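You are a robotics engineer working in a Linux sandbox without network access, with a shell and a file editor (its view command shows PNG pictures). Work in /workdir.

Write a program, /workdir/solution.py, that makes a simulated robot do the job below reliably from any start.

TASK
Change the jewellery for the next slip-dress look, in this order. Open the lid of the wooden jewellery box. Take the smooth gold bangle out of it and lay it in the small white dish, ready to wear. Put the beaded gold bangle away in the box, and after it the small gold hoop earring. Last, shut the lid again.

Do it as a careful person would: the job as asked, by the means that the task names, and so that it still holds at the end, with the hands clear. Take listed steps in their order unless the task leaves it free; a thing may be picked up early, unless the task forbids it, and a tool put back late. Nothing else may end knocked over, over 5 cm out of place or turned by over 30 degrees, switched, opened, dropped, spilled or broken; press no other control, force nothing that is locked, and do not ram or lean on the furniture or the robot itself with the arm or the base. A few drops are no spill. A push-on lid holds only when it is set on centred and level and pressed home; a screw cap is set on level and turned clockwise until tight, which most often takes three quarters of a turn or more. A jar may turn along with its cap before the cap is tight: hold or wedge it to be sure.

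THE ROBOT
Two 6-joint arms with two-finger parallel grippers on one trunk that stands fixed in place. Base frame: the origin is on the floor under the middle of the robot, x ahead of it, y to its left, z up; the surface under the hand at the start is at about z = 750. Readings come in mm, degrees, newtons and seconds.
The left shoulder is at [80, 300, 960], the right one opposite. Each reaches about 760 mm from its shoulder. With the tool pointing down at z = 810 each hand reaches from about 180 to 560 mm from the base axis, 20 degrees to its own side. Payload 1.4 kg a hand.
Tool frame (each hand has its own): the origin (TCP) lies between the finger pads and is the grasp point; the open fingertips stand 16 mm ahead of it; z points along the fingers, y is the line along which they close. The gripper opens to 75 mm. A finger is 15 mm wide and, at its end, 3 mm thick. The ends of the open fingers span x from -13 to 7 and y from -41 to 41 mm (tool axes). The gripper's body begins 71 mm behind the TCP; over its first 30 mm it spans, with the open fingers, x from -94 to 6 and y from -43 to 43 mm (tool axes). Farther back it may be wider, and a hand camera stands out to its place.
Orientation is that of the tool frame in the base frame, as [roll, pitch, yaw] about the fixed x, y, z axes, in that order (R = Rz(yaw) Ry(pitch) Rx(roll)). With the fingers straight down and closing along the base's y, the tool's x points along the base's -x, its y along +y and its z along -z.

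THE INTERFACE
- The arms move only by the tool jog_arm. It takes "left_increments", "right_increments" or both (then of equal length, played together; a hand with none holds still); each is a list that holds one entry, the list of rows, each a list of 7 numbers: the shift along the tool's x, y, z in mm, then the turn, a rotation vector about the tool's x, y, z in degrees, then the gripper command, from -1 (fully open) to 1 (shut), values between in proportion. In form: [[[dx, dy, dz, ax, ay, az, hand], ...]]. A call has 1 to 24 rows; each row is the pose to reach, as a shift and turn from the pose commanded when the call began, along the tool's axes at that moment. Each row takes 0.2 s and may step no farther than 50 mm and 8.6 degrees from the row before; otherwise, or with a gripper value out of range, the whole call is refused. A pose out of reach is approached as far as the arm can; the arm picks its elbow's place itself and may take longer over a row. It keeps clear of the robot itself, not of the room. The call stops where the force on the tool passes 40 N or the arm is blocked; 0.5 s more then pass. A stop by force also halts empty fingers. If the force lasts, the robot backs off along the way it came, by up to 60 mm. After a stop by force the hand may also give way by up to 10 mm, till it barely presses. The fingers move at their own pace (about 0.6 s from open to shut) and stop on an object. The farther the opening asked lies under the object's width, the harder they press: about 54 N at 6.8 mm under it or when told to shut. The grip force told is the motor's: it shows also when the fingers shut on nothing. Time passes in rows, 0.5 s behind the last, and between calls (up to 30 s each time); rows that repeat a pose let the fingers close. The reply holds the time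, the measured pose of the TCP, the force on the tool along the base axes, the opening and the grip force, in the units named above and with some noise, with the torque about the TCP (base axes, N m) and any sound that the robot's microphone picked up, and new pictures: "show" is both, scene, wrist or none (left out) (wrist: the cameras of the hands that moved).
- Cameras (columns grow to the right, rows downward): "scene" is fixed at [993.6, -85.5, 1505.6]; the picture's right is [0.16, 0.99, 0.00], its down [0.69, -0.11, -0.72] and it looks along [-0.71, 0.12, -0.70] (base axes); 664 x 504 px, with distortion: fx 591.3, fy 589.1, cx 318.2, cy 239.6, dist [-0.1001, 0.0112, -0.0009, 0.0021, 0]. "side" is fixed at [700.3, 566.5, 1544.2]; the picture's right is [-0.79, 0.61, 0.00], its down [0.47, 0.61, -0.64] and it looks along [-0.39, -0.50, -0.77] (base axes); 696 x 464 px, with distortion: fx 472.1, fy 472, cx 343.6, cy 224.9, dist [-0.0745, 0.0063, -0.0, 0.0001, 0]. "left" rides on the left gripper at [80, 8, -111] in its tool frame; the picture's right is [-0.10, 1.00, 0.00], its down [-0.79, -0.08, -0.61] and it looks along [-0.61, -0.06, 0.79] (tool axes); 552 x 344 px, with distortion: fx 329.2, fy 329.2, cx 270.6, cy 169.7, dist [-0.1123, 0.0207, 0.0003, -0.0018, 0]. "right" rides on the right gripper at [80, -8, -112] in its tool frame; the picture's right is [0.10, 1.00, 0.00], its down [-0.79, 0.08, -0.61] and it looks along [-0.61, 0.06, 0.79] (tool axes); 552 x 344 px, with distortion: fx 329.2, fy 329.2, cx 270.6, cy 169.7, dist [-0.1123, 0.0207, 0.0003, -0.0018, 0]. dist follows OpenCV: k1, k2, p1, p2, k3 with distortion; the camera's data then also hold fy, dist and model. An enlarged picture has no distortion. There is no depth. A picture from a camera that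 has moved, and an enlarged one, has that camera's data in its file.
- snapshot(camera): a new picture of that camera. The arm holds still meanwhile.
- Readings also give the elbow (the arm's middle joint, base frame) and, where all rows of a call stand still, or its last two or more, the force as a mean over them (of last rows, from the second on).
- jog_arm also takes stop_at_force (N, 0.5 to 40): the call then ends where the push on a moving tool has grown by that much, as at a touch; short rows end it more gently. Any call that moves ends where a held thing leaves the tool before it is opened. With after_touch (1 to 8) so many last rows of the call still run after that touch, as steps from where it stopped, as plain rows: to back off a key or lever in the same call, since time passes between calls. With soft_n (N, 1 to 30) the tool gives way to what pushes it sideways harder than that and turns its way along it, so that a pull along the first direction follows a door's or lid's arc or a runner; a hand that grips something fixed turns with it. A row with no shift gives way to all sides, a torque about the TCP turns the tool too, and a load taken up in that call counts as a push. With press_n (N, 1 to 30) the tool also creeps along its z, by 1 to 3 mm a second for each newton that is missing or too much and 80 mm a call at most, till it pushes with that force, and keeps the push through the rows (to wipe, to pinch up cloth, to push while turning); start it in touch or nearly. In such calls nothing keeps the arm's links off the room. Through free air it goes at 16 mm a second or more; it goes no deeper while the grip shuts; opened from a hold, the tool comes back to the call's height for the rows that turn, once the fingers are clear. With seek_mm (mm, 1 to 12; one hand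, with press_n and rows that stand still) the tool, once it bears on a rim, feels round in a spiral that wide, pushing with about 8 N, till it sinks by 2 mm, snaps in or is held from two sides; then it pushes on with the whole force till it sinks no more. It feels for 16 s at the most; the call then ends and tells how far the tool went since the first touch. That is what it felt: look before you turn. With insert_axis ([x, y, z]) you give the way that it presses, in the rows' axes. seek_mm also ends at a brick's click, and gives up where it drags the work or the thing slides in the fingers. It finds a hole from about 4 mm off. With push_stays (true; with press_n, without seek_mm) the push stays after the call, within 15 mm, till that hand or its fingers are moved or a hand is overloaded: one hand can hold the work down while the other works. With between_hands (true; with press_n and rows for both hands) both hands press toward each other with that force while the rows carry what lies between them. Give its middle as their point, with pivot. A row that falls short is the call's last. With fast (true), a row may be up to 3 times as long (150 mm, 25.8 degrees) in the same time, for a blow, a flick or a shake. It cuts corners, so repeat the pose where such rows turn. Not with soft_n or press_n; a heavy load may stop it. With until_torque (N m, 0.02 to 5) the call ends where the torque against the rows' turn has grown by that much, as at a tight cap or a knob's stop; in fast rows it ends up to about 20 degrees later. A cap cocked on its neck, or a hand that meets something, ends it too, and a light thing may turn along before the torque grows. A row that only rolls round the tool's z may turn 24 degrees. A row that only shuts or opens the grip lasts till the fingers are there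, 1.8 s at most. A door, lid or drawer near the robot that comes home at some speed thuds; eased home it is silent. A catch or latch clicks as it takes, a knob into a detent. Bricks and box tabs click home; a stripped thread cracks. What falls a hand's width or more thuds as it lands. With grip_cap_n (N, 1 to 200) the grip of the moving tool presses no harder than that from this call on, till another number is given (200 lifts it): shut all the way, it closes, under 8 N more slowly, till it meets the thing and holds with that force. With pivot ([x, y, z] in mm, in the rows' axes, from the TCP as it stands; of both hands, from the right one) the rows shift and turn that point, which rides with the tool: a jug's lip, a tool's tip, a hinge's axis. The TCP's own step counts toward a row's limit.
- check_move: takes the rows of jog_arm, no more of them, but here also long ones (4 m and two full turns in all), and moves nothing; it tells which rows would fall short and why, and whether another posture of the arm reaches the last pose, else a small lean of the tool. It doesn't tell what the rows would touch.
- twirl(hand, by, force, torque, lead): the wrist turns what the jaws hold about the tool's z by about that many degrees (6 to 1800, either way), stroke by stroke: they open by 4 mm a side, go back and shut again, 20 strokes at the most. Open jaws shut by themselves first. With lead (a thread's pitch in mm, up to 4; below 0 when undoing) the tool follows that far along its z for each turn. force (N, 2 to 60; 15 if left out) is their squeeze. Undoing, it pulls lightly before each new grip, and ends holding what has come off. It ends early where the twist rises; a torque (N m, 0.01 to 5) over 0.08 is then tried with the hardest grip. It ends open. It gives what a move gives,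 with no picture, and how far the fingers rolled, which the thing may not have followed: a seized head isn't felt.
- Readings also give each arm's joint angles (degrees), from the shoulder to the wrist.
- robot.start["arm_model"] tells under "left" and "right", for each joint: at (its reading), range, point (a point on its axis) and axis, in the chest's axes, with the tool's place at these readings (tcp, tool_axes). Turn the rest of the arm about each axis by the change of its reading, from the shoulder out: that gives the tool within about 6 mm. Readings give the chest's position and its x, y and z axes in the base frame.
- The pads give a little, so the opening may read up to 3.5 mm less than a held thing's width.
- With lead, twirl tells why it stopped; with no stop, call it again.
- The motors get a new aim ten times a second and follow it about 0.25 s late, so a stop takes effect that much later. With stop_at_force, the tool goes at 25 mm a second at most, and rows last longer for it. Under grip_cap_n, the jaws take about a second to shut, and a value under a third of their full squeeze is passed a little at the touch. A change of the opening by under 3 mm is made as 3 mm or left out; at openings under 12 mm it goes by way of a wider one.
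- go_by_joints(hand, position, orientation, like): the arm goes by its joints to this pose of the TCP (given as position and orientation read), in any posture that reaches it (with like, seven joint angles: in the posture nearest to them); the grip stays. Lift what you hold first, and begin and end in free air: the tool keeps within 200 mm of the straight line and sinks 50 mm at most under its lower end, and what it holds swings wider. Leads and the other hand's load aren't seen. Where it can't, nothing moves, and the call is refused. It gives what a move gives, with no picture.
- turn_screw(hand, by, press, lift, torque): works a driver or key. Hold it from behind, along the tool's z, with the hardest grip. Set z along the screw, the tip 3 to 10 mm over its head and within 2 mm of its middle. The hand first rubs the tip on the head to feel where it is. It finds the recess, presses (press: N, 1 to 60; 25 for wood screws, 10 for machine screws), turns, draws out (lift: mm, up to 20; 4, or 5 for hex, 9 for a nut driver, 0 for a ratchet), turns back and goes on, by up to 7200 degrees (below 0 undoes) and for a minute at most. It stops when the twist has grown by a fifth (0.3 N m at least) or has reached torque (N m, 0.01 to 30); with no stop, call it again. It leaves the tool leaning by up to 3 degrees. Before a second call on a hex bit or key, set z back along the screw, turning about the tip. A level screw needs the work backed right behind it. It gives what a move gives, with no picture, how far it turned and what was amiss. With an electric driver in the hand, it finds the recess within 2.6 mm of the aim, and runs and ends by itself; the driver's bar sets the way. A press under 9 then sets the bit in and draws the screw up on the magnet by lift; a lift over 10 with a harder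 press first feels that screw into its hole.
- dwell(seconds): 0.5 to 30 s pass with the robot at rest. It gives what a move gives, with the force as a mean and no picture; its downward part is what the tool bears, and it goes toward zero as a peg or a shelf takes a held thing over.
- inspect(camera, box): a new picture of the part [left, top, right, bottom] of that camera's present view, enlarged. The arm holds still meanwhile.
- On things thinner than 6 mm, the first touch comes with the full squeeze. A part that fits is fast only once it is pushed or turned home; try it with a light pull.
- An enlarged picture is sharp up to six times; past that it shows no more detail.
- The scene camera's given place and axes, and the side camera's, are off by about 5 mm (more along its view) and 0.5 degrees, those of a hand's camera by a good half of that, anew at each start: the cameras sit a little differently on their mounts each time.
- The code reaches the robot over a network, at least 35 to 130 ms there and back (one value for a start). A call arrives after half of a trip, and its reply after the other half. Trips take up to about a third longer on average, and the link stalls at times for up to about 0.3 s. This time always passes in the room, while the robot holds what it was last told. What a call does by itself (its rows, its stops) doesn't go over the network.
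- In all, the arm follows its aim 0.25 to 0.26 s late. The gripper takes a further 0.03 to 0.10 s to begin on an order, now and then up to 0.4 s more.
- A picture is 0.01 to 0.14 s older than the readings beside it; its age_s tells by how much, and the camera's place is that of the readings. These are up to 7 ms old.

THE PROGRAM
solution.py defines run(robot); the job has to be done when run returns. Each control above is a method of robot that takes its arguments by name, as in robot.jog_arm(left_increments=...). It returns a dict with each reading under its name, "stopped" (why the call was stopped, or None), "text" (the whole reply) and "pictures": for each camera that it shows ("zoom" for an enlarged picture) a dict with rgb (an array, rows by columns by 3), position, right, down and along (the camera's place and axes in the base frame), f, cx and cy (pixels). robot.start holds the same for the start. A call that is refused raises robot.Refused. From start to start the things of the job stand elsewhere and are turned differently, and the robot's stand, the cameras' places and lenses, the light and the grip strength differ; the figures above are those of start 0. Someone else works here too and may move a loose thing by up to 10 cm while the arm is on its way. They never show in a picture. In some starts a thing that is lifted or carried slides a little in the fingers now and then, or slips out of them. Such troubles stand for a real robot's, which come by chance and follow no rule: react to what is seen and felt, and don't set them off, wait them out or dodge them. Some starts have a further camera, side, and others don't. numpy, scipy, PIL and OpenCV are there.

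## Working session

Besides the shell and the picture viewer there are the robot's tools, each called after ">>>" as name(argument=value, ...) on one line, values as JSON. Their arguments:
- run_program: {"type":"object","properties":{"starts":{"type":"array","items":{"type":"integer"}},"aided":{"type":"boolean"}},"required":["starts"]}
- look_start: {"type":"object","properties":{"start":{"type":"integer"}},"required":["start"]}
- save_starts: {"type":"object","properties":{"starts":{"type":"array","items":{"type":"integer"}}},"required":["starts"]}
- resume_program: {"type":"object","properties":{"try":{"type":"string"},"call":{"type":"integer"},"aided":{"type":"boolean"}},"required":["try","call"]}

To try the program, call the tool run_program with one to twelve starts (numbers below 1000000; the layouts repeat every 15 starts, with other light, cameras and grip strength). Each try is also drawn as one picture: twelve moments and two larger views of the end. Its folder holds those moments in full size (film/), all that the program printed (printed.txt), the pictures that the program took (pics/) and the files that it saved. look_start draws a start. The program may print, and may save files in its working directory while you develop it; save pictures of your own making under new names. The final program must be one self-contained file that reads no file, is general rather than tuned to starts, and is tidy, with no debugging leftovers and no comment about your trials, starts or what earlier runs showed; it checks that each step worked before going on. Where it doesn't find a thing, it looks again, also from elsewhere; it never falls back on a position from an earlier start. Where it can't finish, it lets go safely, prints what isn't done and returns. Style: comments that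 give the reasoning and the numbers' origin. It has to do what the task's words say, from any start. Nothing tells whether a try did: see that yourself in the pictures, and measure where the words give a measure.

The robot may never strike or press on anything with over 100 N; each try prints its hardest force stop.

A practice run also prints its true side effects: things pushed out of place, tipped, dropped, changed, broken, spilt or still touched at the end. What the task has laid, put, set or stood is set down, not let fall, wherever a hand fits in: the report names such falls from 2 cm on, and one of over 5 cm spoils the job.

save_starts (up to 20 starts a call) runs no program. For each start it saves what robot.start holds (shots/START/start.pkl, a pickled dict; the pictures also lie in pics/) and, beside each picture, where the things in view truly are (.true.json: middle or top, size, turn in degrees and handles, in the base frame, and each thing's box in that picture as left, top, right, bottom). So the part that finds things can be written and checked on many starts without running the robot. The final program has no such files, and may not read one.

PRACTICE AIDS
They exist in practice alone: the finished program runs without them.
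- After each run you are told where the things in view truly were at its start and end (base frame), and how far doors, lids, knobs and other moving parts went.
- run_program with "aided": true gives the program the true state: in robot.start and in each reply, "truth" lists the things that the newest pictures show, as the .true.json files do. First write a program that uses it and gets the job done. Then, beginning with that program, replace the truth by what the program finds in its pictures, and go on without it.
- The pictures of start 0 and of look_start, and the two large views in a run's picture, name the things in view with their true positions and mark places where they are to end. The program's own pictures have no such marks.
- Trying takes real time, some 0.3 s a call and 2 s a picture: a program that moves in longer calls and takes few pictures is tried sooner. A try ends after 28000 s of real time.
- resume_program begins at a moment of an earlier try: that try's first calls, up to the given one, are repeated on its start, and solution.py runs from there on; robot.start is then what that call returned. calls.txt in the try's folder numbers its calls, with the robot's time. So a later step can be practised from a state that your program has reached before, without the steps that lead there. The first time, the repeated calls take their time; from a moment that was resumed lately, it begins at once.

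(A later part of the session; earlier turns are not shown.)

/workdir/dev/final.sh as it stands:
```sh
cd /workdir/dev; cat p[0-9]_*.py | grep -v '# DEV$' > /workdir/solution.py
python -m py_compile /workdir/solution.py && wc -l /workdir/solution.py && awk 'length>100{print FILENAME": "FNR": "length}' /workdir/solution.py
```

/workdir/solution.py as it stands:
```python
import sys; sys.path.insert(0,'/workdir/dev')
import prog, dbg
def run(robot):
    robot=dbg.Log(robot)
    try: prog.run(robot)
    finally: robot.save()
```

```bash
cd /workdir && sh dev/final.sh && diff dev/old/solution_v6.py solution.py; cp solution.py dev/old/solution_v7.py; python -m pyflakes solution.py 2>/dev/null
```

```text
1639 /workdir/solution.py
612a613,616
>         # The elbow's range runs on past straight, where the same poses come again, mirrored.
>         # Ending it 4 degrees short of straight costs 0.3 mm of reach and leaves one solution.
>         upper, fore = (link / np.linalg.norm(link) for link in np.diff(self.points[1:4], axis=0))
>         self.limits[2, 0] = self.q0[2] - np.degrees(np.arccos(upper @ fore)) + 4
671,672c675,677
<     def reaches(self, *poses, elbow=26):
<         """In reach with room to spare: a nearly straight elbow follows its commands badly."""
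---
>     def reaches(self, *poses, elbow=(28, 150)):
>         """In reach with room to spare, and with the elbow in this range. It is straight at 14
>         degrees, and near there it follows its commands badly."""
677c682
<             if error > 0.5 or (spare < [4, 4, elbow, 4, 4, 4]).any():
---
>             if error > 0.5 or spare.min() < 4 or not elbow[0] < q[2] < elbow[1]:
767a773,779
>     def relax(self):
>         """Take back the lead that made up for friction. Held there, the joints would creep on by
>         that much, which is 5 mm at the hand."""
>         commanded = self.forward(self.q + JOINT_LAG * self.way)
>         self.way = np.zeros(6)
>         self.jog([gap(np.eye(4), inv(commanded) @ self.forward(self.q))])
> 
779c791,792
<             if out[0, 3] > 230 and self.reaches(out, elbow=12) and self.is_free(T, out, margin):
---
>             if (out[0, 3] > 230 and self.reaches(out, elbow=(22, 163))
>                     and self.is_free(T, out, margin)):
894a908,909
>         if not -10 < x[LID[0]] < LID_OPEN + 10:  # past its stops, it could hide in the box
>             return 0.0, None, None
909,913c924,929
<             spots = [(*spot_box(view, lid, self.state[BOX]), lid) for lid in (self.lid, *lids)]
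<             for place, _, lid in sorted(spots, key=lambda spot: -spot[1])[:2]:
<                 other = self.fit_box(view, np.r_[place, lid], (12, 8, 5, 3, 3), len(lids))
<                 if other[0] > share + 0.12:
<                     share, state, covariance = other
---
>             starts = [np.r_[spot_box(view, lid, self.state[BOX])[0], lid]
>                       for lid in (self.lid, *lids)]
>             fits = [self.fit_box(view, start, (12, 8, 5, 3, 3), len(lids)) for start in starts]
>             other = max(fits, key=lambda fit: fit[0])
>             if other[0] > share + 0.12:
>                 share, state, covariance = other
1152c1168,1169
<             hand.settle(T, step=10)
---
>             hand.move(T, step=10)
>             hand.relax()
1172c1189,1190
<         """An arm and a lean that reach the tab all the way round, best with a well bent elbow."""
---
>         """An arm and a lean that reach the tab all the way round, best with a well bent elbow: at
>         58 degrees the arm is 38 mm short of its full length, at 28 only 4 mm."""
1174c1192,1193
<         for elbow, hand, lean in product((26, 15), hands, (38, 44, 32, 50, 58)):
---
>         for elbow, hand, lean in product([(58, 150), (28, 150), (22, 163)], hands,
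>                                          (38, 44, 50, 32, 58)):
1182c1201
<         for attempt in range(6):
---
>         for attempt in range(8):
```

>>> run_program(starts=[81008,82503,84002,85504,87000,88510,90011,91514,93001,94507,96006,97512])

```text
start 81008: the program ran to its end; ended at 315 s after 187 calls; force stops 0; side effects: none; picture: runs/053_start81008/film.png
truly, at the start (base frame, mm): jewellery box lid middle [479.0, -10.0, 804.0], turned to -0.0 degrees (shut 0.0, open 105.0); trinket dish top [407.0, 155.0, 754.0], turned -149.0 degrees; beaded bangle middle [565.0, 342.0, 755.0], turned -55.0 degrees; hoop earring middle [589.0, -186.0, 752.0], turned 22.0 degrees; notebook cover middle [440.0, -373.0, 757.0], turned to 0.0 degrees (shut 178.0, open 0.0); trinket dish middle [407.0, 155.0, 759.0], turned -149.0 degrees; green pen middle [463.0, -464.0, 763.0], turned -1.0 degrees; ribbon marker middle [305.0, -446.0, 733.0]; open notebook middle [440.0, -525.0, 755.0], turned 0.0 degrees; jewellery box middle [480.0, -10.0, 775.0], turned 0.0 degrees; scented candle middle [718.0, 347.0, 806.0], turned -40.0 degrees; soft leather tie belt middle [757.0, -312.0, 768.0], its own corners [[744.0, -328.0, 779.0], [769.0, -297.0, 776.0], [762.0, -293.0, 754.0], [737.0, -323.0, 754.0]], 8% lying open; spiral notepad middle [713.0, 134.0, 754.0], turned -55.0 degrees; scented candle middle [762.0, 442.0, 806.0], turned 0.0 degrees; round tray middle [775.0, 388.0, 757.0], turned 0.0 degrees; scented candle middle [815.0, 368.0, 800.0], turned -75.0 degrees
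truly, at the end (base frame, mm): jewellery box lid middle [485.0, 0.0, 804.0], turned to -0.0 degrees (shut 0.0, open 105.0); plain bangle middle [403.0, 156.0, 759.0], turned -2.0 degrees; trinket dish top [407.0, 155.0, 754.0], turned -149.0 degrees; beaded bangle middle [474.0, 21.0, 761.0], turned -66.0 degrees; jewellery box top [486.0, 0.0, 756.0], turned 5.0 degrees; hoop earring middle [482.0, -41.0, 758.0], turned 164.0 degrees; notebook cover middle [440.0, -373.0, 757.0], turned to 0.0 degrees (shut 178.0, open 0.0); ribbon marker middle [305.0, -446.0, 733.0]; trinket dish middle [407.0, 155.0, 759.0], turned -149.0 degrees; green pen middle [463.0, -464.0, 763.0], turned -1.0 degrees; open notebook middle [440.0, -525.0, 755.0], turned 0.0 degrees; jewellery box middle [486.0, 0.0, 775.0], turned 5.0 degrees; scented candle middle [718.0, 347.0, 806.0], turned -40.0 degrees; soft leather tie belt middle [757.0, -312.0, 768.0], its own corners [[744.0, -328.0, 779.0], [769.0, -297.0, 776.0], [762.0, -293.0, 754.0], [737.0, -323.0, 754.0]], 8% lying open
truly, parts that move: jewellery box lid turns from 0 (shut) to 105 (open) degrees: -0 at the start, -0 to 105 on the way, -0 at the end; notebook cover turns from 178 (shut) to 0 (open) degrees: 0 at the start, 0 to 0 on the way, 0 at the end

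start 82503: the program ran to its end; ended at 279 s after 170 calls; force stops 0; side effects: none; picture: runs/053_start82503/film.png
truly, at the start (base frame, mm): jewellery box lid middle [479.0, -10.0, 804.0], turned to -0.0 degrees (shut 0.0, open 105.0); trinket dish top [439.0, 145.0, 754.0], turned 4.0 degrees; beaded bangle middle [410.0, 299.0, 755.0], turned 33.0 degrees; hoop earring middle [387.0, -201.0, 752.0], turned -95.0 degrees; notebook cover middle [440.0, -373.0, 757.0], turned to 0.0 degrees (shut 178.0, open 0.0); trinket dish middle [439.0, 145.0, 759.0], turned 4.0 degrees; green pen middle [463.0, -464.0, 763.0], turned -1.0 degrees; open notebook middle [440.0, -525.0, 755.0], turned 0.0 degrees; jewellery box middle [480.0, -10.0, 775.0], turned 0.0 degrees; scented candle middle [718.0, 347.0, 806.0], turned -40.0 degrees; spiral notepad middle [713.0, 134.0, 754.0], turned -55.0 degrees; scented candle middle [762.0, 442.0, 806.0], turned 0.0 degrees; round tray middle [775.0, 388.0, 757.0], turned 0.0 degrees; scented candle middle [815.0, 368.0, 800.0], turned -75.0 degrees
truly, at the end (base frame, mm): jewellery box lid middle [482.0, -9.0, 804.0], turned to -0.0 degrees (shut 0.0, open 105.0); plain bangle middle [432.0, 153.0, 760.0], turned -1.0 degrees; trinket dish top [439.0, 153.0, 754.0], turned 4.0 degrees; beaded bangle middle [476.0, 13.0, 761.0], turned 18.0 degrees; jewellery box top [483.0, -9.0, 756.0], turned 0.0 degrees; hoop earring middle [473.0, -51.0, 758.0], turned -115.0 degrees; notebook cover middle [440.0, -373.0, 757.0], turned to 0.0 degrees (shut 178.0, open 0.0); ribbon marker middle [305.0, -446.0, 733.0]; trinket dish middle [439.0, 153.0, 759.0], turned 4.0 degrees; green pen middle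 [463.0, -464.0, 763.0], turned -1.0 degrees; open notebook middle [440.0, -525.0, 755.0], turned 0.0 degrees; jewellery box middle [483.0, -9.0, 775.0], turned 0.0 degrees; scented candle middle [718.0, 347.0, 806.0], turned -40.0 degrees; spiral notepad middle [713.0, 134.0, 754.0], turned -55.0 degrees; soft leather tie belt middle [757.0, -312.0, 768.0], its own corners [[744.0, -328.0, 779.0], [769.0, -297.0, 776.0], [762.0, -293.0, 754.0], [737.0, -323.0, 754.0]], 8% lying open
truly, parts that move: jewellery box lid turns from 0 (shut) to 105 (open) degrees: -0 at the start, -0 to 105 on the way, -0 at the end; notebook cover turns from 178 (shut) to 0 (open) degrees: 0 at the start, 0 to 0 on the way, 0 at the end

start 84002: the program ran to its end; ended at 302 s after 184 calls; force stops 0; side effects: none; picture: runs/053_start84002/film.png
truly, at the start (base frame, mm): jewellery box lid middle [429.0, -110.0, 804.0], turned to -0.0 degrees (shut 0.0, open 105.0); trinket dish top [329.0, 82.0, 754.0], turned -177.0 degrees; beaded bangle middle [343.0, 245.0, 755.0], turned 122.0 degrees; hoop earring middle [282.0, -322.0, 752.0], turned 89.0 degrees; notebook cover middle [390.0, -473.0, 757.0], turned to 0.0 degrees (shut 178.0, open 0.0); jewellery box middle [430.0, -110.0, 775.0], turned 0.0 degrees; trinket dish middle [329.0, 82.0, 759.0], turned -177.0 degrees; green pen middle [413.0, -564.0, 763.0], turned -1.0 degrees; scented candle middle [668.0, 247.0, 806.0], turned -40.0 degrees; ribbon marker middle [255.0, -546.0, 733.0]; scented candle middle [712.0, 342.0, 806.0], turned 0.0 degrees; open notebook middle [390.0, -625.0, 755.0], turned 0.0 degrees; soft leather tie belt middle [707.0, -412.0, 768.0], its own corners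 [[694.0, -428.0, 779.0], [719.0, -397.0, 776.0], [712.0, -393.0, 754.0], [687.0, -423.0, 754.0]], 8% lying open; round tray middle [725.0, 288.0, 757.0], turned 0.0 degrees; scented candle middle [765.0, 268.0, 800.0], turned -75.0 degrees; spiral notepad middle [663.0, 34.0, 754.0], turned -55.0 degrees
truly, at the end (base frame, mm): jewellery box lid middle [430.0, -108.0, 804.0], turned to -0.0 degrees (shut 0.0, open 105.0); plain bangle middle [330.0, 81.0, 759.0], turned -58.0 degrees; trinket dish top [329.0, 82.0, 754.0], turned -177.0 degrees; beaded bangle middle [425.0, -87.0, 761.0], turned 135.0 degrees; jewellery box top [431.0, -108.0, 756.0], turned 0.0 degrees; hoop earring middle [421.0, -153.0, 758.0], turned -159.0 degrees; notebook cover middle [390.0, -473.0, 757.0], turned to 0.0 degrees (shut 178.0, open 0.0); jewellery box middle [431.0, -108.0, 775.0], turned 0.0 degrees; trinket dish middle [329.0, 82.0, 759.0], turned -177.0 degrees; green pen middle [413.0, -564.0, 763.0], turned -1.0 degrees; ribbon marker middle [255.0, -546.0, 733.0]; open notebook middle [390.0, -625.0, 755.0], turned 0.0 degrees; scented candle middle [668.0, 247.0, 806.0], turned -40.0 degrees; soft leather tie belt middle [707.0, -412.0, 768.0], its own corners [[694.0, -428.0, 779.0], [719.0, -397.0, 776.0], [712.0, -393.0, 754.0], [687.0, -423.0, 754.0]], 8% lying open; scented candle middle [712.0, 342.0, 806.0], turned 0.0 degrees; round tray middle [725.0, 288.0, 757.0], turned 0.0 degrees
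truly, parts that move: jewellery box lid turns from 0 (shut) to 105 (open) degrees: -0 at the start, -0 to 105 on the way, -0 at the end; notebook cover turns from 178 (shut) to 0 (open) degrees: 0 at the start, 0 to 0 on the way, 0 at the end

start 85504: the program ran to its end; ended at 306 s after 182 calls; force stops 0; side effects: none; picture: runs/053_start85504/film.png
truly, at the start (base frame, mm): jewellery box lid middle [479.0, -60.0, 804.0], turned to -0.0 degrees (shut 0.0, open 105.0); trinket dish top [484.0, 102.0, 754.0], turned 93.0 degrees; beaded bangle middle [451.0, 235.0, 755.0], turned -16.0 degrees; hoop earring middle [375.0, -238.0, 752.0], turned -23.0 degrees; notebook cover middle [440.0, -423.0, 757.0], turned to 0.0 degrees (shut 178.0, open 0.0); green pen middle [463.0, -514.0, 763.0], turned -1.0 degrees; trinket dish middle [484.0, 102.0, 759.0], turned 93.0 degrees; ribbon marker middle [305.0, -496.0, 733.0]; jewellery box middle [480.0, -60.0, 775.0], turned 0.0 degrees; open notebook middle [440.0, -575.0, 755.0], turned 0.0 degrees; scented candle middle [718.0, 297.0, 806.0], turned -40.0 degrees; soft leather tie belt middle [757.0, -362.0, 768.0], its own corners [[744.0, -378.0, 779.0], [769.0, -347.0, 776.0], [762.0, -343.0, 754.0], [737.0, -373.0, 754.0]], 8% lying open; scented candle middle [762.0, 392.0, 806.0], turned 0.0 degrees; round tray middle [775.0, 338.0, 757.0], turned 0.0 degrees; spiral notepad middle [713.0, 84.0, 754.0], turned -55.0 degrees; scented candle middle [815.0, 318.0, 800.0], turned -75.0 degrees
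truly, at the end (base frame, mm): jewellery box lid middle [482.0, -56.0, 804.0], turned to -0.0 degrees (shut 0.0, open 105.0); plain bangle middle [482.0, 103.0, 759.0], turned -47.0 degrees; trinket dish top [484.0, 102.0, 754.0], turned 93.0 degrees; beaded bangle middle [473.0, -34.0, 761.0], turned -17.0 degrees; jewellery box top [483.0, -56.0, 756.0], turned 2.0 degrees; hoop earring middle [479.0, -97.0, 758.0], turned -29.0 degrees; notebook cover middle [440.0, -423.0, 757.0], turned to 0.0 degrees (shut 178.0, open 0.0); ribbon marker middle [305.0, -496.0, 733.0]; green pen middle [463.0, -514.0, 763.0], turned -1.0 degrees; trinket dish middle [484.0, 102.0, 759.0], turned 93.0 degrees; jewellery box middle [483.0, -56.0, 775.0], turned 2.0 degrees; open notebook middle [440.0, -575.0, 755.0], turned 0.0 degrees; scented candle middle [718.0, 297.0, 806.0], turned -40.0 degrees; soft leather tie belt middle [757.0, -362.0, 768.0], its own corners [[744.0, -378.0, 779.0], [769.0, -347.0, 776.0], [762.0, -343.0, 754.0], [737.0, -373.0, 754.0]], 8% lying open; scented candle middle [762.0, 392.0, 806.0], turned 0.0 degrees
truly, parts that move: jewellery box lid turns from 0 (shut) to 105 (open) degrees: -0 at the start, -0 to 105 on the way, -0 at the end; notebook cover turns from 178 (shut) to 0 (open) degrees: 0 at the start, 0 to 0 on the way, 0 at the end

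start 87000: the program ran to its end; ended at 292 s after 176 calls; force stops 0; side effects: none; picture: runs/053_start87000/film.png
truly, at the start (base frame, mm): jewellery box lid middle [479.0, -60.0, 804.0], turned to -0.0 degrees (shut 0.0, open 105.0); trinket dish top [350.0, 90.0, 754.0], turned -174.0 degrees; beaded bangle middle [414.0, 343.0, 755.0], turned -42.0 degrees; hoop earring middle [511.0, -277.0, 752.0], turned -162.0 degrees; notebook cover middle [440.0, -423.0, 757.0], turned to 0.0 degrees (shut 178.0, open 0.0); trinket dish middle [350.0, 90.0, 759.0], turned -174.0 degrees; green pen middle [463.0, -514.0, 763.0], turned -1.0 degrees; ribbon marker middle [305.0, -496.0, 733.0]; jewellery box middle [480.0, -60.0, 775.0], turned 0.0 degrees; open notebook middle [440.0, -575.0, 755.0], turned 0.0 degrees; scented candle middle [718.0, 297.0, 806.0], turned -40.0 degrees; soft leather tie belt middle [757.0, -362.0, 768.0], its own corners [[744.0, -378.0, 779.0], [769.0, -347.0, 776.0], [762.0, -343.0, 754.0], [737.0, -373.0, 754.0]], 8% lying open; scented candle middle [762.0, 392.0, 806.0], turned 0.0 degrees; round tray middle [775.0, 338.0, 757.0], turned 0.0 degrees; spiral notepad middle [713.0, 84.0, 754.0], turned -55.0 degrees; scented candle middle [815.0, 318.0, 800.0], turned -75.0 degrees
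truly, at the end (base frame, mm): jewellery box lid middle [483.0, -57.0, 804.0], turned to -0.0 degrees (shut 0.0, open 105.0); plain bangle middle [343.0, 91.0, 759.0], turned -14.0 degrees; trinket dish top [348.0, 88.0, 754.0], turned -173.0 degrees; beaded bangle middle [478.0, -35.0, 761.0], turned -56.0 degrees; jewellery box top [484.0, -57.0, 756.0], turned 2.0 degrees; hoop earring middle [477.0, -102.0, 758.0], turned -78.0 degrees; notebook cover middle [440.0, -423.0, 757.0], turned to 0.0 degrees (shut 178.0, open 0.0); ribbon marker middle [305.0, -496.0, 733.0]; trinket dish middle [348.0, 88.0, 759.0], turned -173.0 degrees; green pen middle [463.0, -514.0, 763.0], turned -1.0 degrees; open notebook middle [440.0, -575.0, 755.0], turned 0.0 degrees; jewellery box middle [484.0, -57.0, 775.0], turned 2.0 degrees; scented candle middle [718.0, 297.0, 806.0], turned -40.0 degrees; scented candle middle [762.0, 392.0, 806.0], turned 0.0 degrees
truly, parts that move: jewellery box lid turns from 0 (shut) to 105 (open) degrees: -0 at the start, -0 to 105 on the way, -0 at the end; notebook cover turns from 178 (shut) to 0 (open) degrees: 0 at the start, 0 to 0 on the way, 0 at the end

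start 88510: the program ran to its end; ended at 279 s after 168 calls; force stops 0; side effects: none; picture: runs/053_start88510/film.png
truly, at the start (base frame, mm): jewellery box lid middle [479.0, -60.0, 804.0], turned to -0.0 degrees (shut 0.0, open 105.0); trinket dish top [472.0, 109.0, 754.0], turned 109.0 degrees; beaded bangle middle [412.0, 374.0, 755.0], turned 0.0 degrees; hoop earring middle [357.0, -187.0, 752.0], turned 148.0 degrees; notebook cover middle [440.0, -423.0, 757.0], turned to 0.0 degrees (shut 178.0, open 0.0); trinket dish middle [472.0, 109.0, 759.0], turned 109.0 degrees; green pen middle [463.0, -514.0, 763.0], turned -1.0 degrees; jewellery box middle [480.0, -60.0, 775.0], turned 0.0 degrees; open notebook middle [440.0, -575.0, 755.0], turned 0.0 degrees; scented candle middle [718.0, 297.0, 806.0], turned -40.0 degrees; soft leather tie belt middle [757.0, -362.0, 768.0], its own corners [[744.0, -378.0, 779.0], [769.0, -347.0, 776.0], [762.0, -343.0, 754.0], [737.0, -373.0, 754.0]], 8% lying open; scented candle middle [762.0, 392.0, 806.0], turned 0.0 degrees; round tray middle [775.0, 338.0, 757.0], turned 0.0 degrees; spiral notepad middle [713.0, 84.0, 754.0], turned -55.0 degrees; scented candle middle [815.0, 318.0, 800.0], turned -75.0 degrees
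truly, at the end (base frame, mm): jewellery box lid middle [483.0, -58.0, 804.0], turned to -0.0 degrees (shut 0.0, open 105.0); plain bangle middle [469.0, 109.0, 759.0], turned -3.0 degrees; trinket dish top [472.0, 109.0, 754.0], turned 109.0 degrees; beaded bangle middle [478.0, -34.0, 761.0], turned -30.0 degrees; jewellery box top [484.0, -58.0, 756.0], turned 1.0 degrees; hoop earring middle [475.0, -104.0, 758.0], turned -132.0 degrees; notebook cover middle [440.0, -423.0, 757.0], turned to 0.0 degrees (shut 178.0, open 0.0); ribbon marker middle [305.0, -496.0, 733.0]; trinket dish middle [472.0, 109.0, 759.0], turned 109.0 degrees; green pen middle [463.0, -514.0, 763.0], turned -1.0 degrees; jewellery box middle [484.0, -58.0, 775.0], turned 1.0 degrees; open notebook middle [440.0, -575.0, 755.0], turned 0.0 degrees; scented candle middle [718.0, 297.0, 806.0], turned -40.0 degrees
truly, parts that move: jewellery box lid turns from 0 (shut) to 105 (open) degrees: -0 at the start, -0 to 105 on the way, -0 at the end; notebook cover turns from 178 (shut) to 0 (open) degrees: 0 at the start, 0 to 0 on the way, 0 at the end

start 90011: the program ran to its end; ended at 282 s after 168 calls; force stops 0; side effects: none; picture: runs/053_start90011/film.png
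truly, at the start (base frame, mm): jewellery box lid middle [429.0, -10.0, 804.0], turned to -0.0 degrees (shut 0.0, open 105.0); trinket dish top [314.0, 191.0, 754.0], turned -8.0 degrees; beaded bangle middle [420.0, 398.0, 755.0], turned 91.0 degrees; hoop earring middle [496.0, -159.0, 752.0], turned 110.0 degrees; notebook cover middle [390.0, -373.0, 757.0], turned to 0.0 degrees (shut 178.0, open 0.0); trinket dish middle [314.0, 191.0, 759.0], turned -8.0 degrees; green pen middle [413.0, -464.0, 763.0], turned -1.0 degrees; open notebook middle [390.0, -525.0, 755.0], turned 0.0 degrees; scented candle middle [668.0, 347.0, 806.0], turned -40.0 degrees; jewellery box middle [430.0, -10.0, 775.0], turned 0.0 degrees; soft leather tie belt middle [707.0, -312.0, 768.0], its own corners [[694.0, -328.0, 779.0], [719.0, -297.0, 776.0], [712.0, -293.0, 754.0], [687.0, -323.0, 754.0]], 8% lying open; spiral notepad middle [663.0, 134.0, 754.0], turned -55.0 degrees; scented candle middle [712.0, 442.0, 806.0], turned 0.0 degrees; round tray middle [725.0, 388.0, 757.0], turned 0.0 degrees; scented candle middle [765.0, 368.0, 800.0], turned -75.0 degrees; old swing tag middle [730.0, -480.0, 750.0], turned 15.0 degrees
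truly, at the end (base frame, mm): jewellery box lid middle [433.0, -8.0, 804.0], turned to -0.0 degrees (shut 0.0, open 105.0); plain bangle middle [307.0, 189.0, 759.0], turned -2.0 degrees; trinket dish top [312.0, 186.0, 754.0], turned -8.0 degrees; beaded bangle middle [427.0, 15.0, 761.0], turned 68.0 degrees; jewellery box top [434.0, -8.0, 756.0], turned 1.0 degrees; hoop earring middle [427.0, -51.0, 758.0], turned -155.0 degrees; notebook cover middle [390.0, -373.0, 757.0], turned to 0.0 degrees (shut 178.0, open 0.0); trinket dish middle [312.0, 186.0, 759.0], turned -8.0 degrees; green pen middle [413.0, -464.0, 763.0], turned -1.0 degrees; open notebook middle [390.0, -525.0, 755.0], turned 0.0 degrees; jewellery box middle [434.0, -8.0, 775.0], turned 1.0 degrees; scented candle middle [668.0, 347.0, 806.0], turned -40.0 degrees; soft leather tie belt middle [707.0, -312.0, 768.0], its own corners [[694.0, -328.0, 779.0], [719.0, -297.0, 776.0], [712.0, -293.0, 754.0], [687.0, -323.0, 754.0]], 8% lying open; spiral notepad middle [663.0, 134.0, 754.0], turned -55.0 degrees; scented candle middle [712.0, 442.0, 806.0], turned 0.0 degrees
truly, parts that move: jewellery box lid turns from 0 (shut) to 105 (open) degrees: -0 at the start, -0 to 105 on the way, -0 at the end; notebook cover turns from 178 (shut) to 0 (open) degrees: 0 at the start, 0 to 0 on the way, 0 at the end

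start 91514: the program ran to its end; ended at 273 s after 175 calls; force stops 0; side effects: none; picture: runs/053_start91514/film.png
truly, at the start (base frame, mm): jewellery box lid middle [429.0, -10.0, 804.0], turned to -0.0 degrees (shut 0.0, open 105.0); trinket dish top [372.0, 140.0, 754.0], turned 4.0 degrees; beaded bangle middle [415.0, 409.0, 755.0], turned -3.0 degrees; hoop earring middle [319.0, -178.0, 752.0], turned -118.0 degrees; notebook cover middle [390.0, -373.0, 757.0], turned to 0.0 degrees (shut 178.0, open 0.0); green pen middle [413.0, -464.0, 763.0], turned -1.0 degrees; trinket dish middle [372.0, 140.0, 759.0], turned 4.0 degrees; open notebook middle [390.0, -525.0, 755.0], turned 0.0 degrees; ribbon marker middle [255.0, -446.0, 733.0]; scented candle middle [668.0, 347.0, 806.0], turned -40.0 degrees; jewellery box middle [430.0, -10.0, 775.0], turned 0.0 degrees; soft leather tie belt middle [707.0, -312.0, 768.0], its own corners [[694.0, -328.0, 779.0], [719.0, -297.0, 776.0], [712.0, -293.0, 754.0], [687.0, -323.0, 754.0]], 8% lying open; spiral notepad middle [663.0, 134.0, 754.0], turned -55.0 degrees; scented candle middle [712.0, 442.0, 806.0], turned 0.0 degrees; round tray middle [725.0, 388.0, 757.0], turned 0.0 degrees; scented candle middle [765.0, 368.0, 800.0], turned -75.0 degrees
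truly, at the end (base frame, mm): jewellery box lid middle [434.0, -7.0, 804.0], turned to -0.0 degrees (shut 0.0, open 105.0); plain bangle middle [371.0, 144.0, 759.0], turned -47.0 degrees; trinket dish top [373.0, 142.0, 754.0], turned 4.0 degrees; beaded bangle middle [429.0, 15.0, 761.0], turned -29.0 degrees; jewellery box top [435.0, -7.0, 756.0], turned 1.0 degrees; hoop earring middle [424.0, -52.0, 758.0], turned -75.0 degrees; notebook cover middle [390.0, -373.0, 757.0], turned to 0.0 degrees (shut 178.0, open 0.0); green pen middle [413.0, -464.0, 763.0], turned -1.0 degrees; trinket dish middle [373.0, 142.0, 759.0], turned 4.0 degrees; ribbon marker middle [255.0, -446.0, 733.0]; open notebook middle [390.0, -525.0, 755.0], turned 0.0 degrees; jewellery box middle [435.0, -7.0, 775.0], turned 1.0 degrees; scented candle middle [668.0, 347.0, 806.0], turned -40.0 degrees; soft leather tie belt middle [707.0, -312.0, 768.0], its own corners [[694.0, -328.0, 779.0], [719.0, -297.0, 776.0], [712.0, -293.0, 754.0], [687.0, -323.0, 754.0]], 8% lying open; spiral notepad middle [663.0, 134.0, 754.0], turned -55.0 degrees; scented candle middle [712.0, 442.0, 806.0], turned 0.0 degrees
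truly, parts that move: jewellery box lid turns from 0 (shut) to 105 (open) degrees: -0 at the start, -0 to 105 on the way, -0 at the end; notebook cover turns from 178 (shut) to 0 (open) degrees: 0 at the start, 0 to 0 on the way, 0 at the end

start 93001: the program ran to its end; ended at 280 s after 174 calls; force stops 0; side effects: none; picture: runs/053_start93001/film.png
truly, at the start (base frame, mm): jewellery box lid middle [479.0, -60.0, 804.0], turned to -0.0 degrees (shut 0.0, open 105.0); trinket dish top [393.0, 125.0, 754.0], turned 92.0 degrees; beaded bangle middle [519.0, 329.0, 755.0], turned -58.0 degrees; hoop earring middle [446.0, -227.0, 752.0], turned 173.0 degrees; notebook cover middle [440.0, -423.0, 757.0], turned to 0.0 degrees (shut 178.0, open 0.0); trinket dish middle [393.0, 125.0, 759.0], turned 92.0 degrees; green pen middle [463.0, -514.0, 763.0], turned -1.0 degrees; ribbon marker middle [305.0, -496.0, 733.0]; jewellery box middle [480.0, -60.0, 775.0], turned 0.0 degrees; open notebook middle [440.0, -575.0, 755.0], turned 0.0 degrees; scented candle middle [718.0, 297.0, 806.0], turned -40.0 degrees; soft leather tie belt middle [757.0, -362.0, 768.0], its own corners [[744.0, -378.0, 779.0], [769.0, -347.0, 776.0], [762.0, -343.0, 754.0], [737.0, -373.0, 754.0]], 8% lying open; scented candle middle [762.0, 392.0, 806.0], turned 0.0 degrees; round tray middle [775.0, 338.0, 757.0], turned 0.0 degrees; spiral notepad middle [713.0, 84.0, 754.0], turned -55.0 degrees; scented candle middle [815.0, 318.0, 800.0], turned -75.0 degrees
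truly, at the end (base frame, mm): jewellery box lid middle [482.0, -58.0, 804.0], turned to -0.0 degrees (shut 0.0, open 105.0); plain bangle middle [391.0, 127.0, 759.0], turned -47.0 degrees; trinket dish top [393.0, 125.0, 754.0], turned 92.0 degrees; beaded bangle middle [476.0, -36.0, 761.0], turned -74.0 degrees; jewellery box top [483.0, -57.0, 756.0], turned 1.0 degrees; hoop earring middle [484.0, -94.0, 758.0], turned -106.0 degrees; notebook cover middle [440.0, -423.0, 757.0], turned to 0.0 degrees (shut 178.0, open 0.0); trinket dish middle [393.0, 125.0, 759.0], turned 92.0 degrees; ribbon marker middle [305.0, -496.0, 733.0]; green pen middle [463.0, -514.0, 763.0], turned -1.0 degrees; jewellery box middle [483.0, -57.0, 775.0], turned 1.0 degrees; open notebook middle [440.0, -575.0, 755.0], turned 0.0 degrees; scented candle middle [718.0, 297.0, 806.0], turned -40.0 degrees; soft leather tie belt middle [757.0, -362.0, 768.0], its own corners [[744.0, -378.0, 779.0], [769.0, -347.0, 776.0], [762.0, -343.0, 754.0], [737.0, -373.0, 754.0]], 8% lying open
truly, parts that move: jewellery box lid turns from 0 (shut) to 105 (open) degrees: -0 at the start, -0 to 105 on the way, -0 at the end; notebook cover turns from 178 (shut) to 0 (open) degrees: 0 at the start, 0 to 0 on the way, 0 at the end

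start 94507: the program ran to its end; ended at 326 s after 195 calls; force stops 0; side effects: none; picture: runs/053_start94507/film.png
truly, at the start (base frame, mm): jewellery box lid middle [479.0, -60.0, 804.0], turned to -0.0 degrees (shut 0.0, open 105.0); trinket dish top [522.0, 150.0, 754.0], turned 154.0 degrees; beaded bangle middle [445.0, 343.0, 755.0], turned -54.0 degrees; hoop earring middle [589.0, -160.0, 752.0], turned 29.0 degrees; notebook cover middle [440.0, -423.0, 757.0], turned to 0.0 degrees (shut 178.0, open 0.0); trinket dish middle [522.0, 150.0, 759.0], turned 154.0 degrees; green pen middle [463.0, -514.0, 763.0], turned -1.0 degrees; ribbon marker middle [305.0, -496.0, 733.0]; jewellery box middle [480.0, -60.0, 775.0], turned 0.0 degrees; open notebook middle [440.0, -575.0, 755.0], turned 0.0 degrees; scented candle middle [718.0, 297.0, 806.0], turned -40.0 degrees; soft leather tie belt middle [757.0, -362.0, 768.0], its own corners [[744.0, -378.0, 779.0], [769.0, -347.0, 776.0], [762.0, -343.0, 754.0], [737.0, -373.0, 754.0]], 8% lying open; scented candle middle [762.0, 392.0, 806.0], turned 0.0 degrees; round tray middle [775.0, 338.0, 757.0], turned 0.0 degrees; spiral notepad middle [713.0, 84.0, 754.0], turned -55.0 degrees; scented candle middle [815.0, 318.0, 800.0], turned -75.0 degrees
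truly, at the end (base frame, mm): jewellery box lid middle [482.0, -59.0, 804.0], turned to -0.0 degrees (shut 0.0, open 105.0); plain bangle middle [514.0, 150.0, 759.0], turned 2.0 degrees; trinket dish top [522.0, 149.0, 754.0], turned 154.0 degrees; beaded bangle middle [477.0, -36.0, 761.0], turned -75.0 degrees; jewellery box top [483.0, -59.0, 756.0], turned 1.0 degrees; hoop earring middle [474.0, -106.0, 758.0], turned 119.0 degrees; notebook cover middle [440.0, -423.0, 757.0], turned to 0.0 degrees (shut 178.0, open 0.0); ribbon marker middle [305.0, -496.0, 733.0]; trinket dish middle [522.0, 149.0, 759.0], turned 154.0 degrees; green pen middle [463.0, -514.0, 763.0], turned -1.0 degrees; jewellery box middle [483.0, -59.0, 775.0], turned 1.0 degrees; open notebook middle [440.0, -575.0, 755.0], turned 0.0 degrees; scented candle middle [718.0, 297.0, 806.0], turned -40.0 degrees; scented candle middle [762.0, 392.0, 806.0], turned 0.0 degrees
truly, parts that move: jewellery box lid turns from 0 (shut) to 105 (open) degrees: -0 at the start, -0 to 105 on the way, -0 at the end; notebook cover turns from 178 (shut) to 0 (open) degrees: 0 at the start, 0 to 0 on the way, 0 at the end

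start 96006: the program ran to its end; ended at 284 s after 176 calls; force stops 0; side effects: none; picture: runs/053_start96006/film.png
truly, at the start (base frame, mm): jewellery box lid middle [479.0, -60.0, 804.0], turned to -0.0 degrees (shut 0.0, open 105.0); trinket dish top [489.0, 116.0, 754.0], turned -83.0 degrees; beaded bangle middle [419.0, 256.0, 755.0], turned -89.0 degrees; hoop earring middle [515.0, -261.0, 752.0], turned 55.0 degrees; notebook cover middle [440.0, -423.0, 757.0], turned to 0.0 degrees (shut 178.0, open 0.0); trinket dish middle [489.0, 116.0, 759.0], turned -83.0 degrees; green pen middle [463.0, -514.0, 763.0], turned -1.0 degrees; ribbon marker middle [305.0, -496.0, 733.0]; jewellery box middle [480.0, -60.0, 775.0], turned 0.0 degrees; open notebook middle [440.0, -575.0, 755.0], turned 0.0 degrees; scented candle middle [718.0, 297.0, 806.0], turned -40.0 degrees; soft leather tie belt middle [757.0, -362.0, 768.0], its own corners [[744.0, -378.0, 779.0], [769.0, -347.0, 776.0], [762.0, -343.0, 754.0], [737.0, -373.0, 754.0]], 8% lying open; scented candle middle [762.0, 392.0, 806.0], turned 0.0 degrees; round tray middle [775.0, 338.0, 757.0], turned 0.0 degrees; spiral notepad middle [713.0, 84.0, 754.0], turned -55.0 degrees; scented candle middle [815.0, 318.0, 800.0], turned -75.0 degrees
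truly, at the end (base frame, mm): jewellery box lid middle [485.0, -58.0, 804.0], turned to -0.0 degrees (shut 0.0, open 105.0); plain bangle middle [487.0, 118.0, 759.0], turned -44.0 degrees; trinket dish top [489.0, 116.0, 754.0], turned -84.0 degrees; beaded bangle middle [481.0, -37.0, 761.0], turned -91.0 degrees; jewellery box top [486.0, -58.0, 756.0], turned 2.0 degrees; hoop earring middle [479.0, -107.0, 758.0], turned 154.0 degrees; notebook cover middle [440.0, -423.0, 757.0], turned to 0.0 degrees (shut 178.0, open 0.0); ribbon marker middle [305.0, -496.0, 733.0]; green pen middle [463.0, -514.0, 763.0], turned -1.0 degrees; trinket dish middle [489.0, 116.0, 759.0], turned -84.0 degrees; jewellery box middle [486.0, -58.0, 775.0], turned 2.0 degrees; open notebook middle [440.0, -575.0, 755.0], turned 0.0 degrees; scented candle middle [718.0, 297.0, 806.0], turned -40.0 degrees; soft leather tie belt middle [757.0, -362.0, 768.0], its own corners [[744.0, -378.0, 779.0], [769.0, -347.0, 776.0], [762.0, -343.0, 754.0], [737.0, -373.0, 754.0]], 8% lying open
truly, parts that move: jewellery box lid turns from 0 (shut) to 105 (open) degrees: -0 at the start, -0 to 105 on the way, -0 at the end; notebook cover turns from 178 (shut) to 0 (open) degrees: 0 at the start, 0 to 0 on the way, 0 at the end

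start 97512: the program ran to its end; ended at 294 s after 169 calls; force stops 0; side effects: none; picture: runs/053_start97512/film.png
truly, at the start (base frame, mm): jewellery box lid middle [479.0, -60.0, 804.0], turned to -0.0 degrees (shut 0.0, open 105.0); trinket dish top [406.0, 127.0, 754.0], turned -164.0 degrees; beaded bangle middle [553.0, 257.0, 755.0], turned 127.0 degrees; hoop earring middle [498.0, -226.0, 752.0], turned -21.0 degrees; notebook cover middle [440.0, -423.0, 757.0], turned to 0.0 degrees (shut 178.0, open 0.0); trinket dish middle [406.0, 127.0, 759.0], turned -164.0 degrees; green pen middle [463.0, -514.0, 763.0], turned -1.0 degrees; ribbon marker middle [305.0, -496.0, 733.0]; jewellery box middle [480.0, -60.0, 775.0], turned 0.0 degrees; open notebook middle [440.0, -575.0, 755.0], turned 0.0 degrees; scented candle middle [718.0, 297.0, 806.0], turned -40.0 degrees; soft leather tie belt middle [757.0, -362.0, 768.0], its own corners [[744.0, -378.0, 779.0], [769.0, -347.0, 776.0], [762.0, -343.0, 754.0], [737.0, -373.0, 754.0]], 8% lying open; scented candle middle [762.0, 392.0, 806.0], turned 0.0 degrees; round tray middle [775.0, 338.0, 757.0], turned 0.0 degrees; spiral notepad middle [713.0, 84.0, 754.0], turned -55.0 degrees; scented candle middle [815.0, 318.0, 800.0], turned -75.0 degrees
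truly, at the end (base frame, mm): jewellery box lid middle [481.0, -58.0, 804.0], turned to -0.0 degrees (shut 0.0, open 105.0); plain bangle middle [404.0, 131.0, 759.0], turned -47.0 degrees; trinket dish top [407.0, 129.0, 754.0], turned -165.0 degrees; beaded bangle middle [475.0, -36.0, 761.0], turned 106.0 degrees; jewellery box top [482.0, -58.0, 756.0], turned 2.0 degrees; hoop earring middle [474.0, -105.0, 758.0], turned 87.0 degrees; notebook cover middle [440.0, -423.0, 757.0], turned to 0.0 degrees (shut 178.0, open 0.0); trinket dish middle [407.0, 129.0, 759.0], turned -165.0 degrees; ribbon marker middle [305.0, -496.0, 733.0]; green pen middle [463.0, -514.0, 763.0], turned -1.0 degrees; jewellery box middle [482.0, -58.0, 775.0], turned 2.0 degrees; open notebook middle [440.0, -575.0, 755.0], turned 0.0 degrees; scented candle middle [718.0, 297.0, 806.0], turned -40.0 degrees; soft leather tie belt middle [757.0, -362.0, 768.0], its own corners [[744.0, -378.0, 779.0], [769.0, -347.0, 776.0], [762.0, -343.0, 754.0], [737.0, -373.0, 754.0]], 8% lying open
truly, parts that move: jewellery box lid turns from 0 (shut) to 105 (open) degrees: -0 at the start, -0 to 105 on the way, -0 at the end; notebook cover turns from 178 (shut) to 0 (open) degrees: 0 at the start, 0 to 0 on the way, 0 at the end
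```

```bash
cd /workdir && for d in runs/053_*; do echo "$d: $(cat $d/printed.txt | head -5)"; done; cmp solution.py dev/old/solution_v7.py && echo same; grep -n -i "open(\|pickle\|import \|DEV\|log(\|truth\|trial\|earlier run\|layout\|start 0\|TODO" solution.py; sed -n 1,45p solution.py
```

```text
runs/053_start81008: 
runs/053_start82503: 
runs/053_start84002: 
runs/053_start85504: 
runs/053_start87000: 
runs/053_start88510: 
runs/053_start90011: 
runs/053_start91514: 
runs/053_start93001: 
runs/053_start94507: 
runs/053_start96006: 
runs/053_start97512: 
same
10:from collections import namedtuple
11:from itertools import product
13:import cv2
14:import numpy as np
15:from scipy.linalg import block_diag
16:from scipy.ndimage import gaussian_filter1d, map_coordinates, uniform_filter1d
17:from scipy.optimize import minimize
18:from scipy.spatial.transform import Rotation
460:    light = 100 * np.log(read_at(view, view.rgb.mean(-1) + 20, circles))
475:    grid, light = flatten(view, 100 * np.log(a.mean(-1)), plane, size, step)  # in per cent
489:        votes[np.minimum(wall, outside) > 100 * np.log(252 + 10)] = np.nan  # burnt out: no telling
509:    a = 100 * np.log(cv2.GaussianBlur(view.rgb, (0, 0), 1.2).astype(np.float32) + 20)  # per cent
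"""Change the jewellery: open the box, lay the smooth bangle in the dish, put the beaded bangle and
then the earring in the box, and shut the lid.

Everything is found in pictures by its outline; only sizes are given, in mm. The arms' readings are
too coarse for an earring, so each arm first calibrates itself on the shut box, and a hand only
takes what its own camera has just seen. Every step ends with a look at its result, and is done
again if something has slipped or been moved.
"""

from collections import namedtuple
from itertools import product

import cv2
import numpy as np
from scipy.linalg import block_diag
from scipy.ndimage import gaussian_filter1d, map_coordinates, uniform_filter1d
from scipy.optimize import minimize
from scipy.spatial.transform import Rotation

TABLE = 750.0
UP = np.array([0.0, 0.0, 1.0])


class Trouble(Exception):
    """A step that cannot be done."""


class Setback(Trouble):
    """A stopped arm, a slip or a blocked way: worth another go."""


# ---------------------------------------------------------------------------------------------
# Poses: 4 x 4 matrices, mm and degrees
# ---------------------------------------------------------------------------------------------

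def turn(rotvec):
    return cv2.Rodrigues(np.radians(np.asarray(rotvec, float)))[0]


def rotvec_of(R):
    return np.degrees(Rotation.from_matrix(R).as_rotvec())


def pose(p=(0, 0, 0), R=np.eye(3)):
    T = np.eye(4)
```

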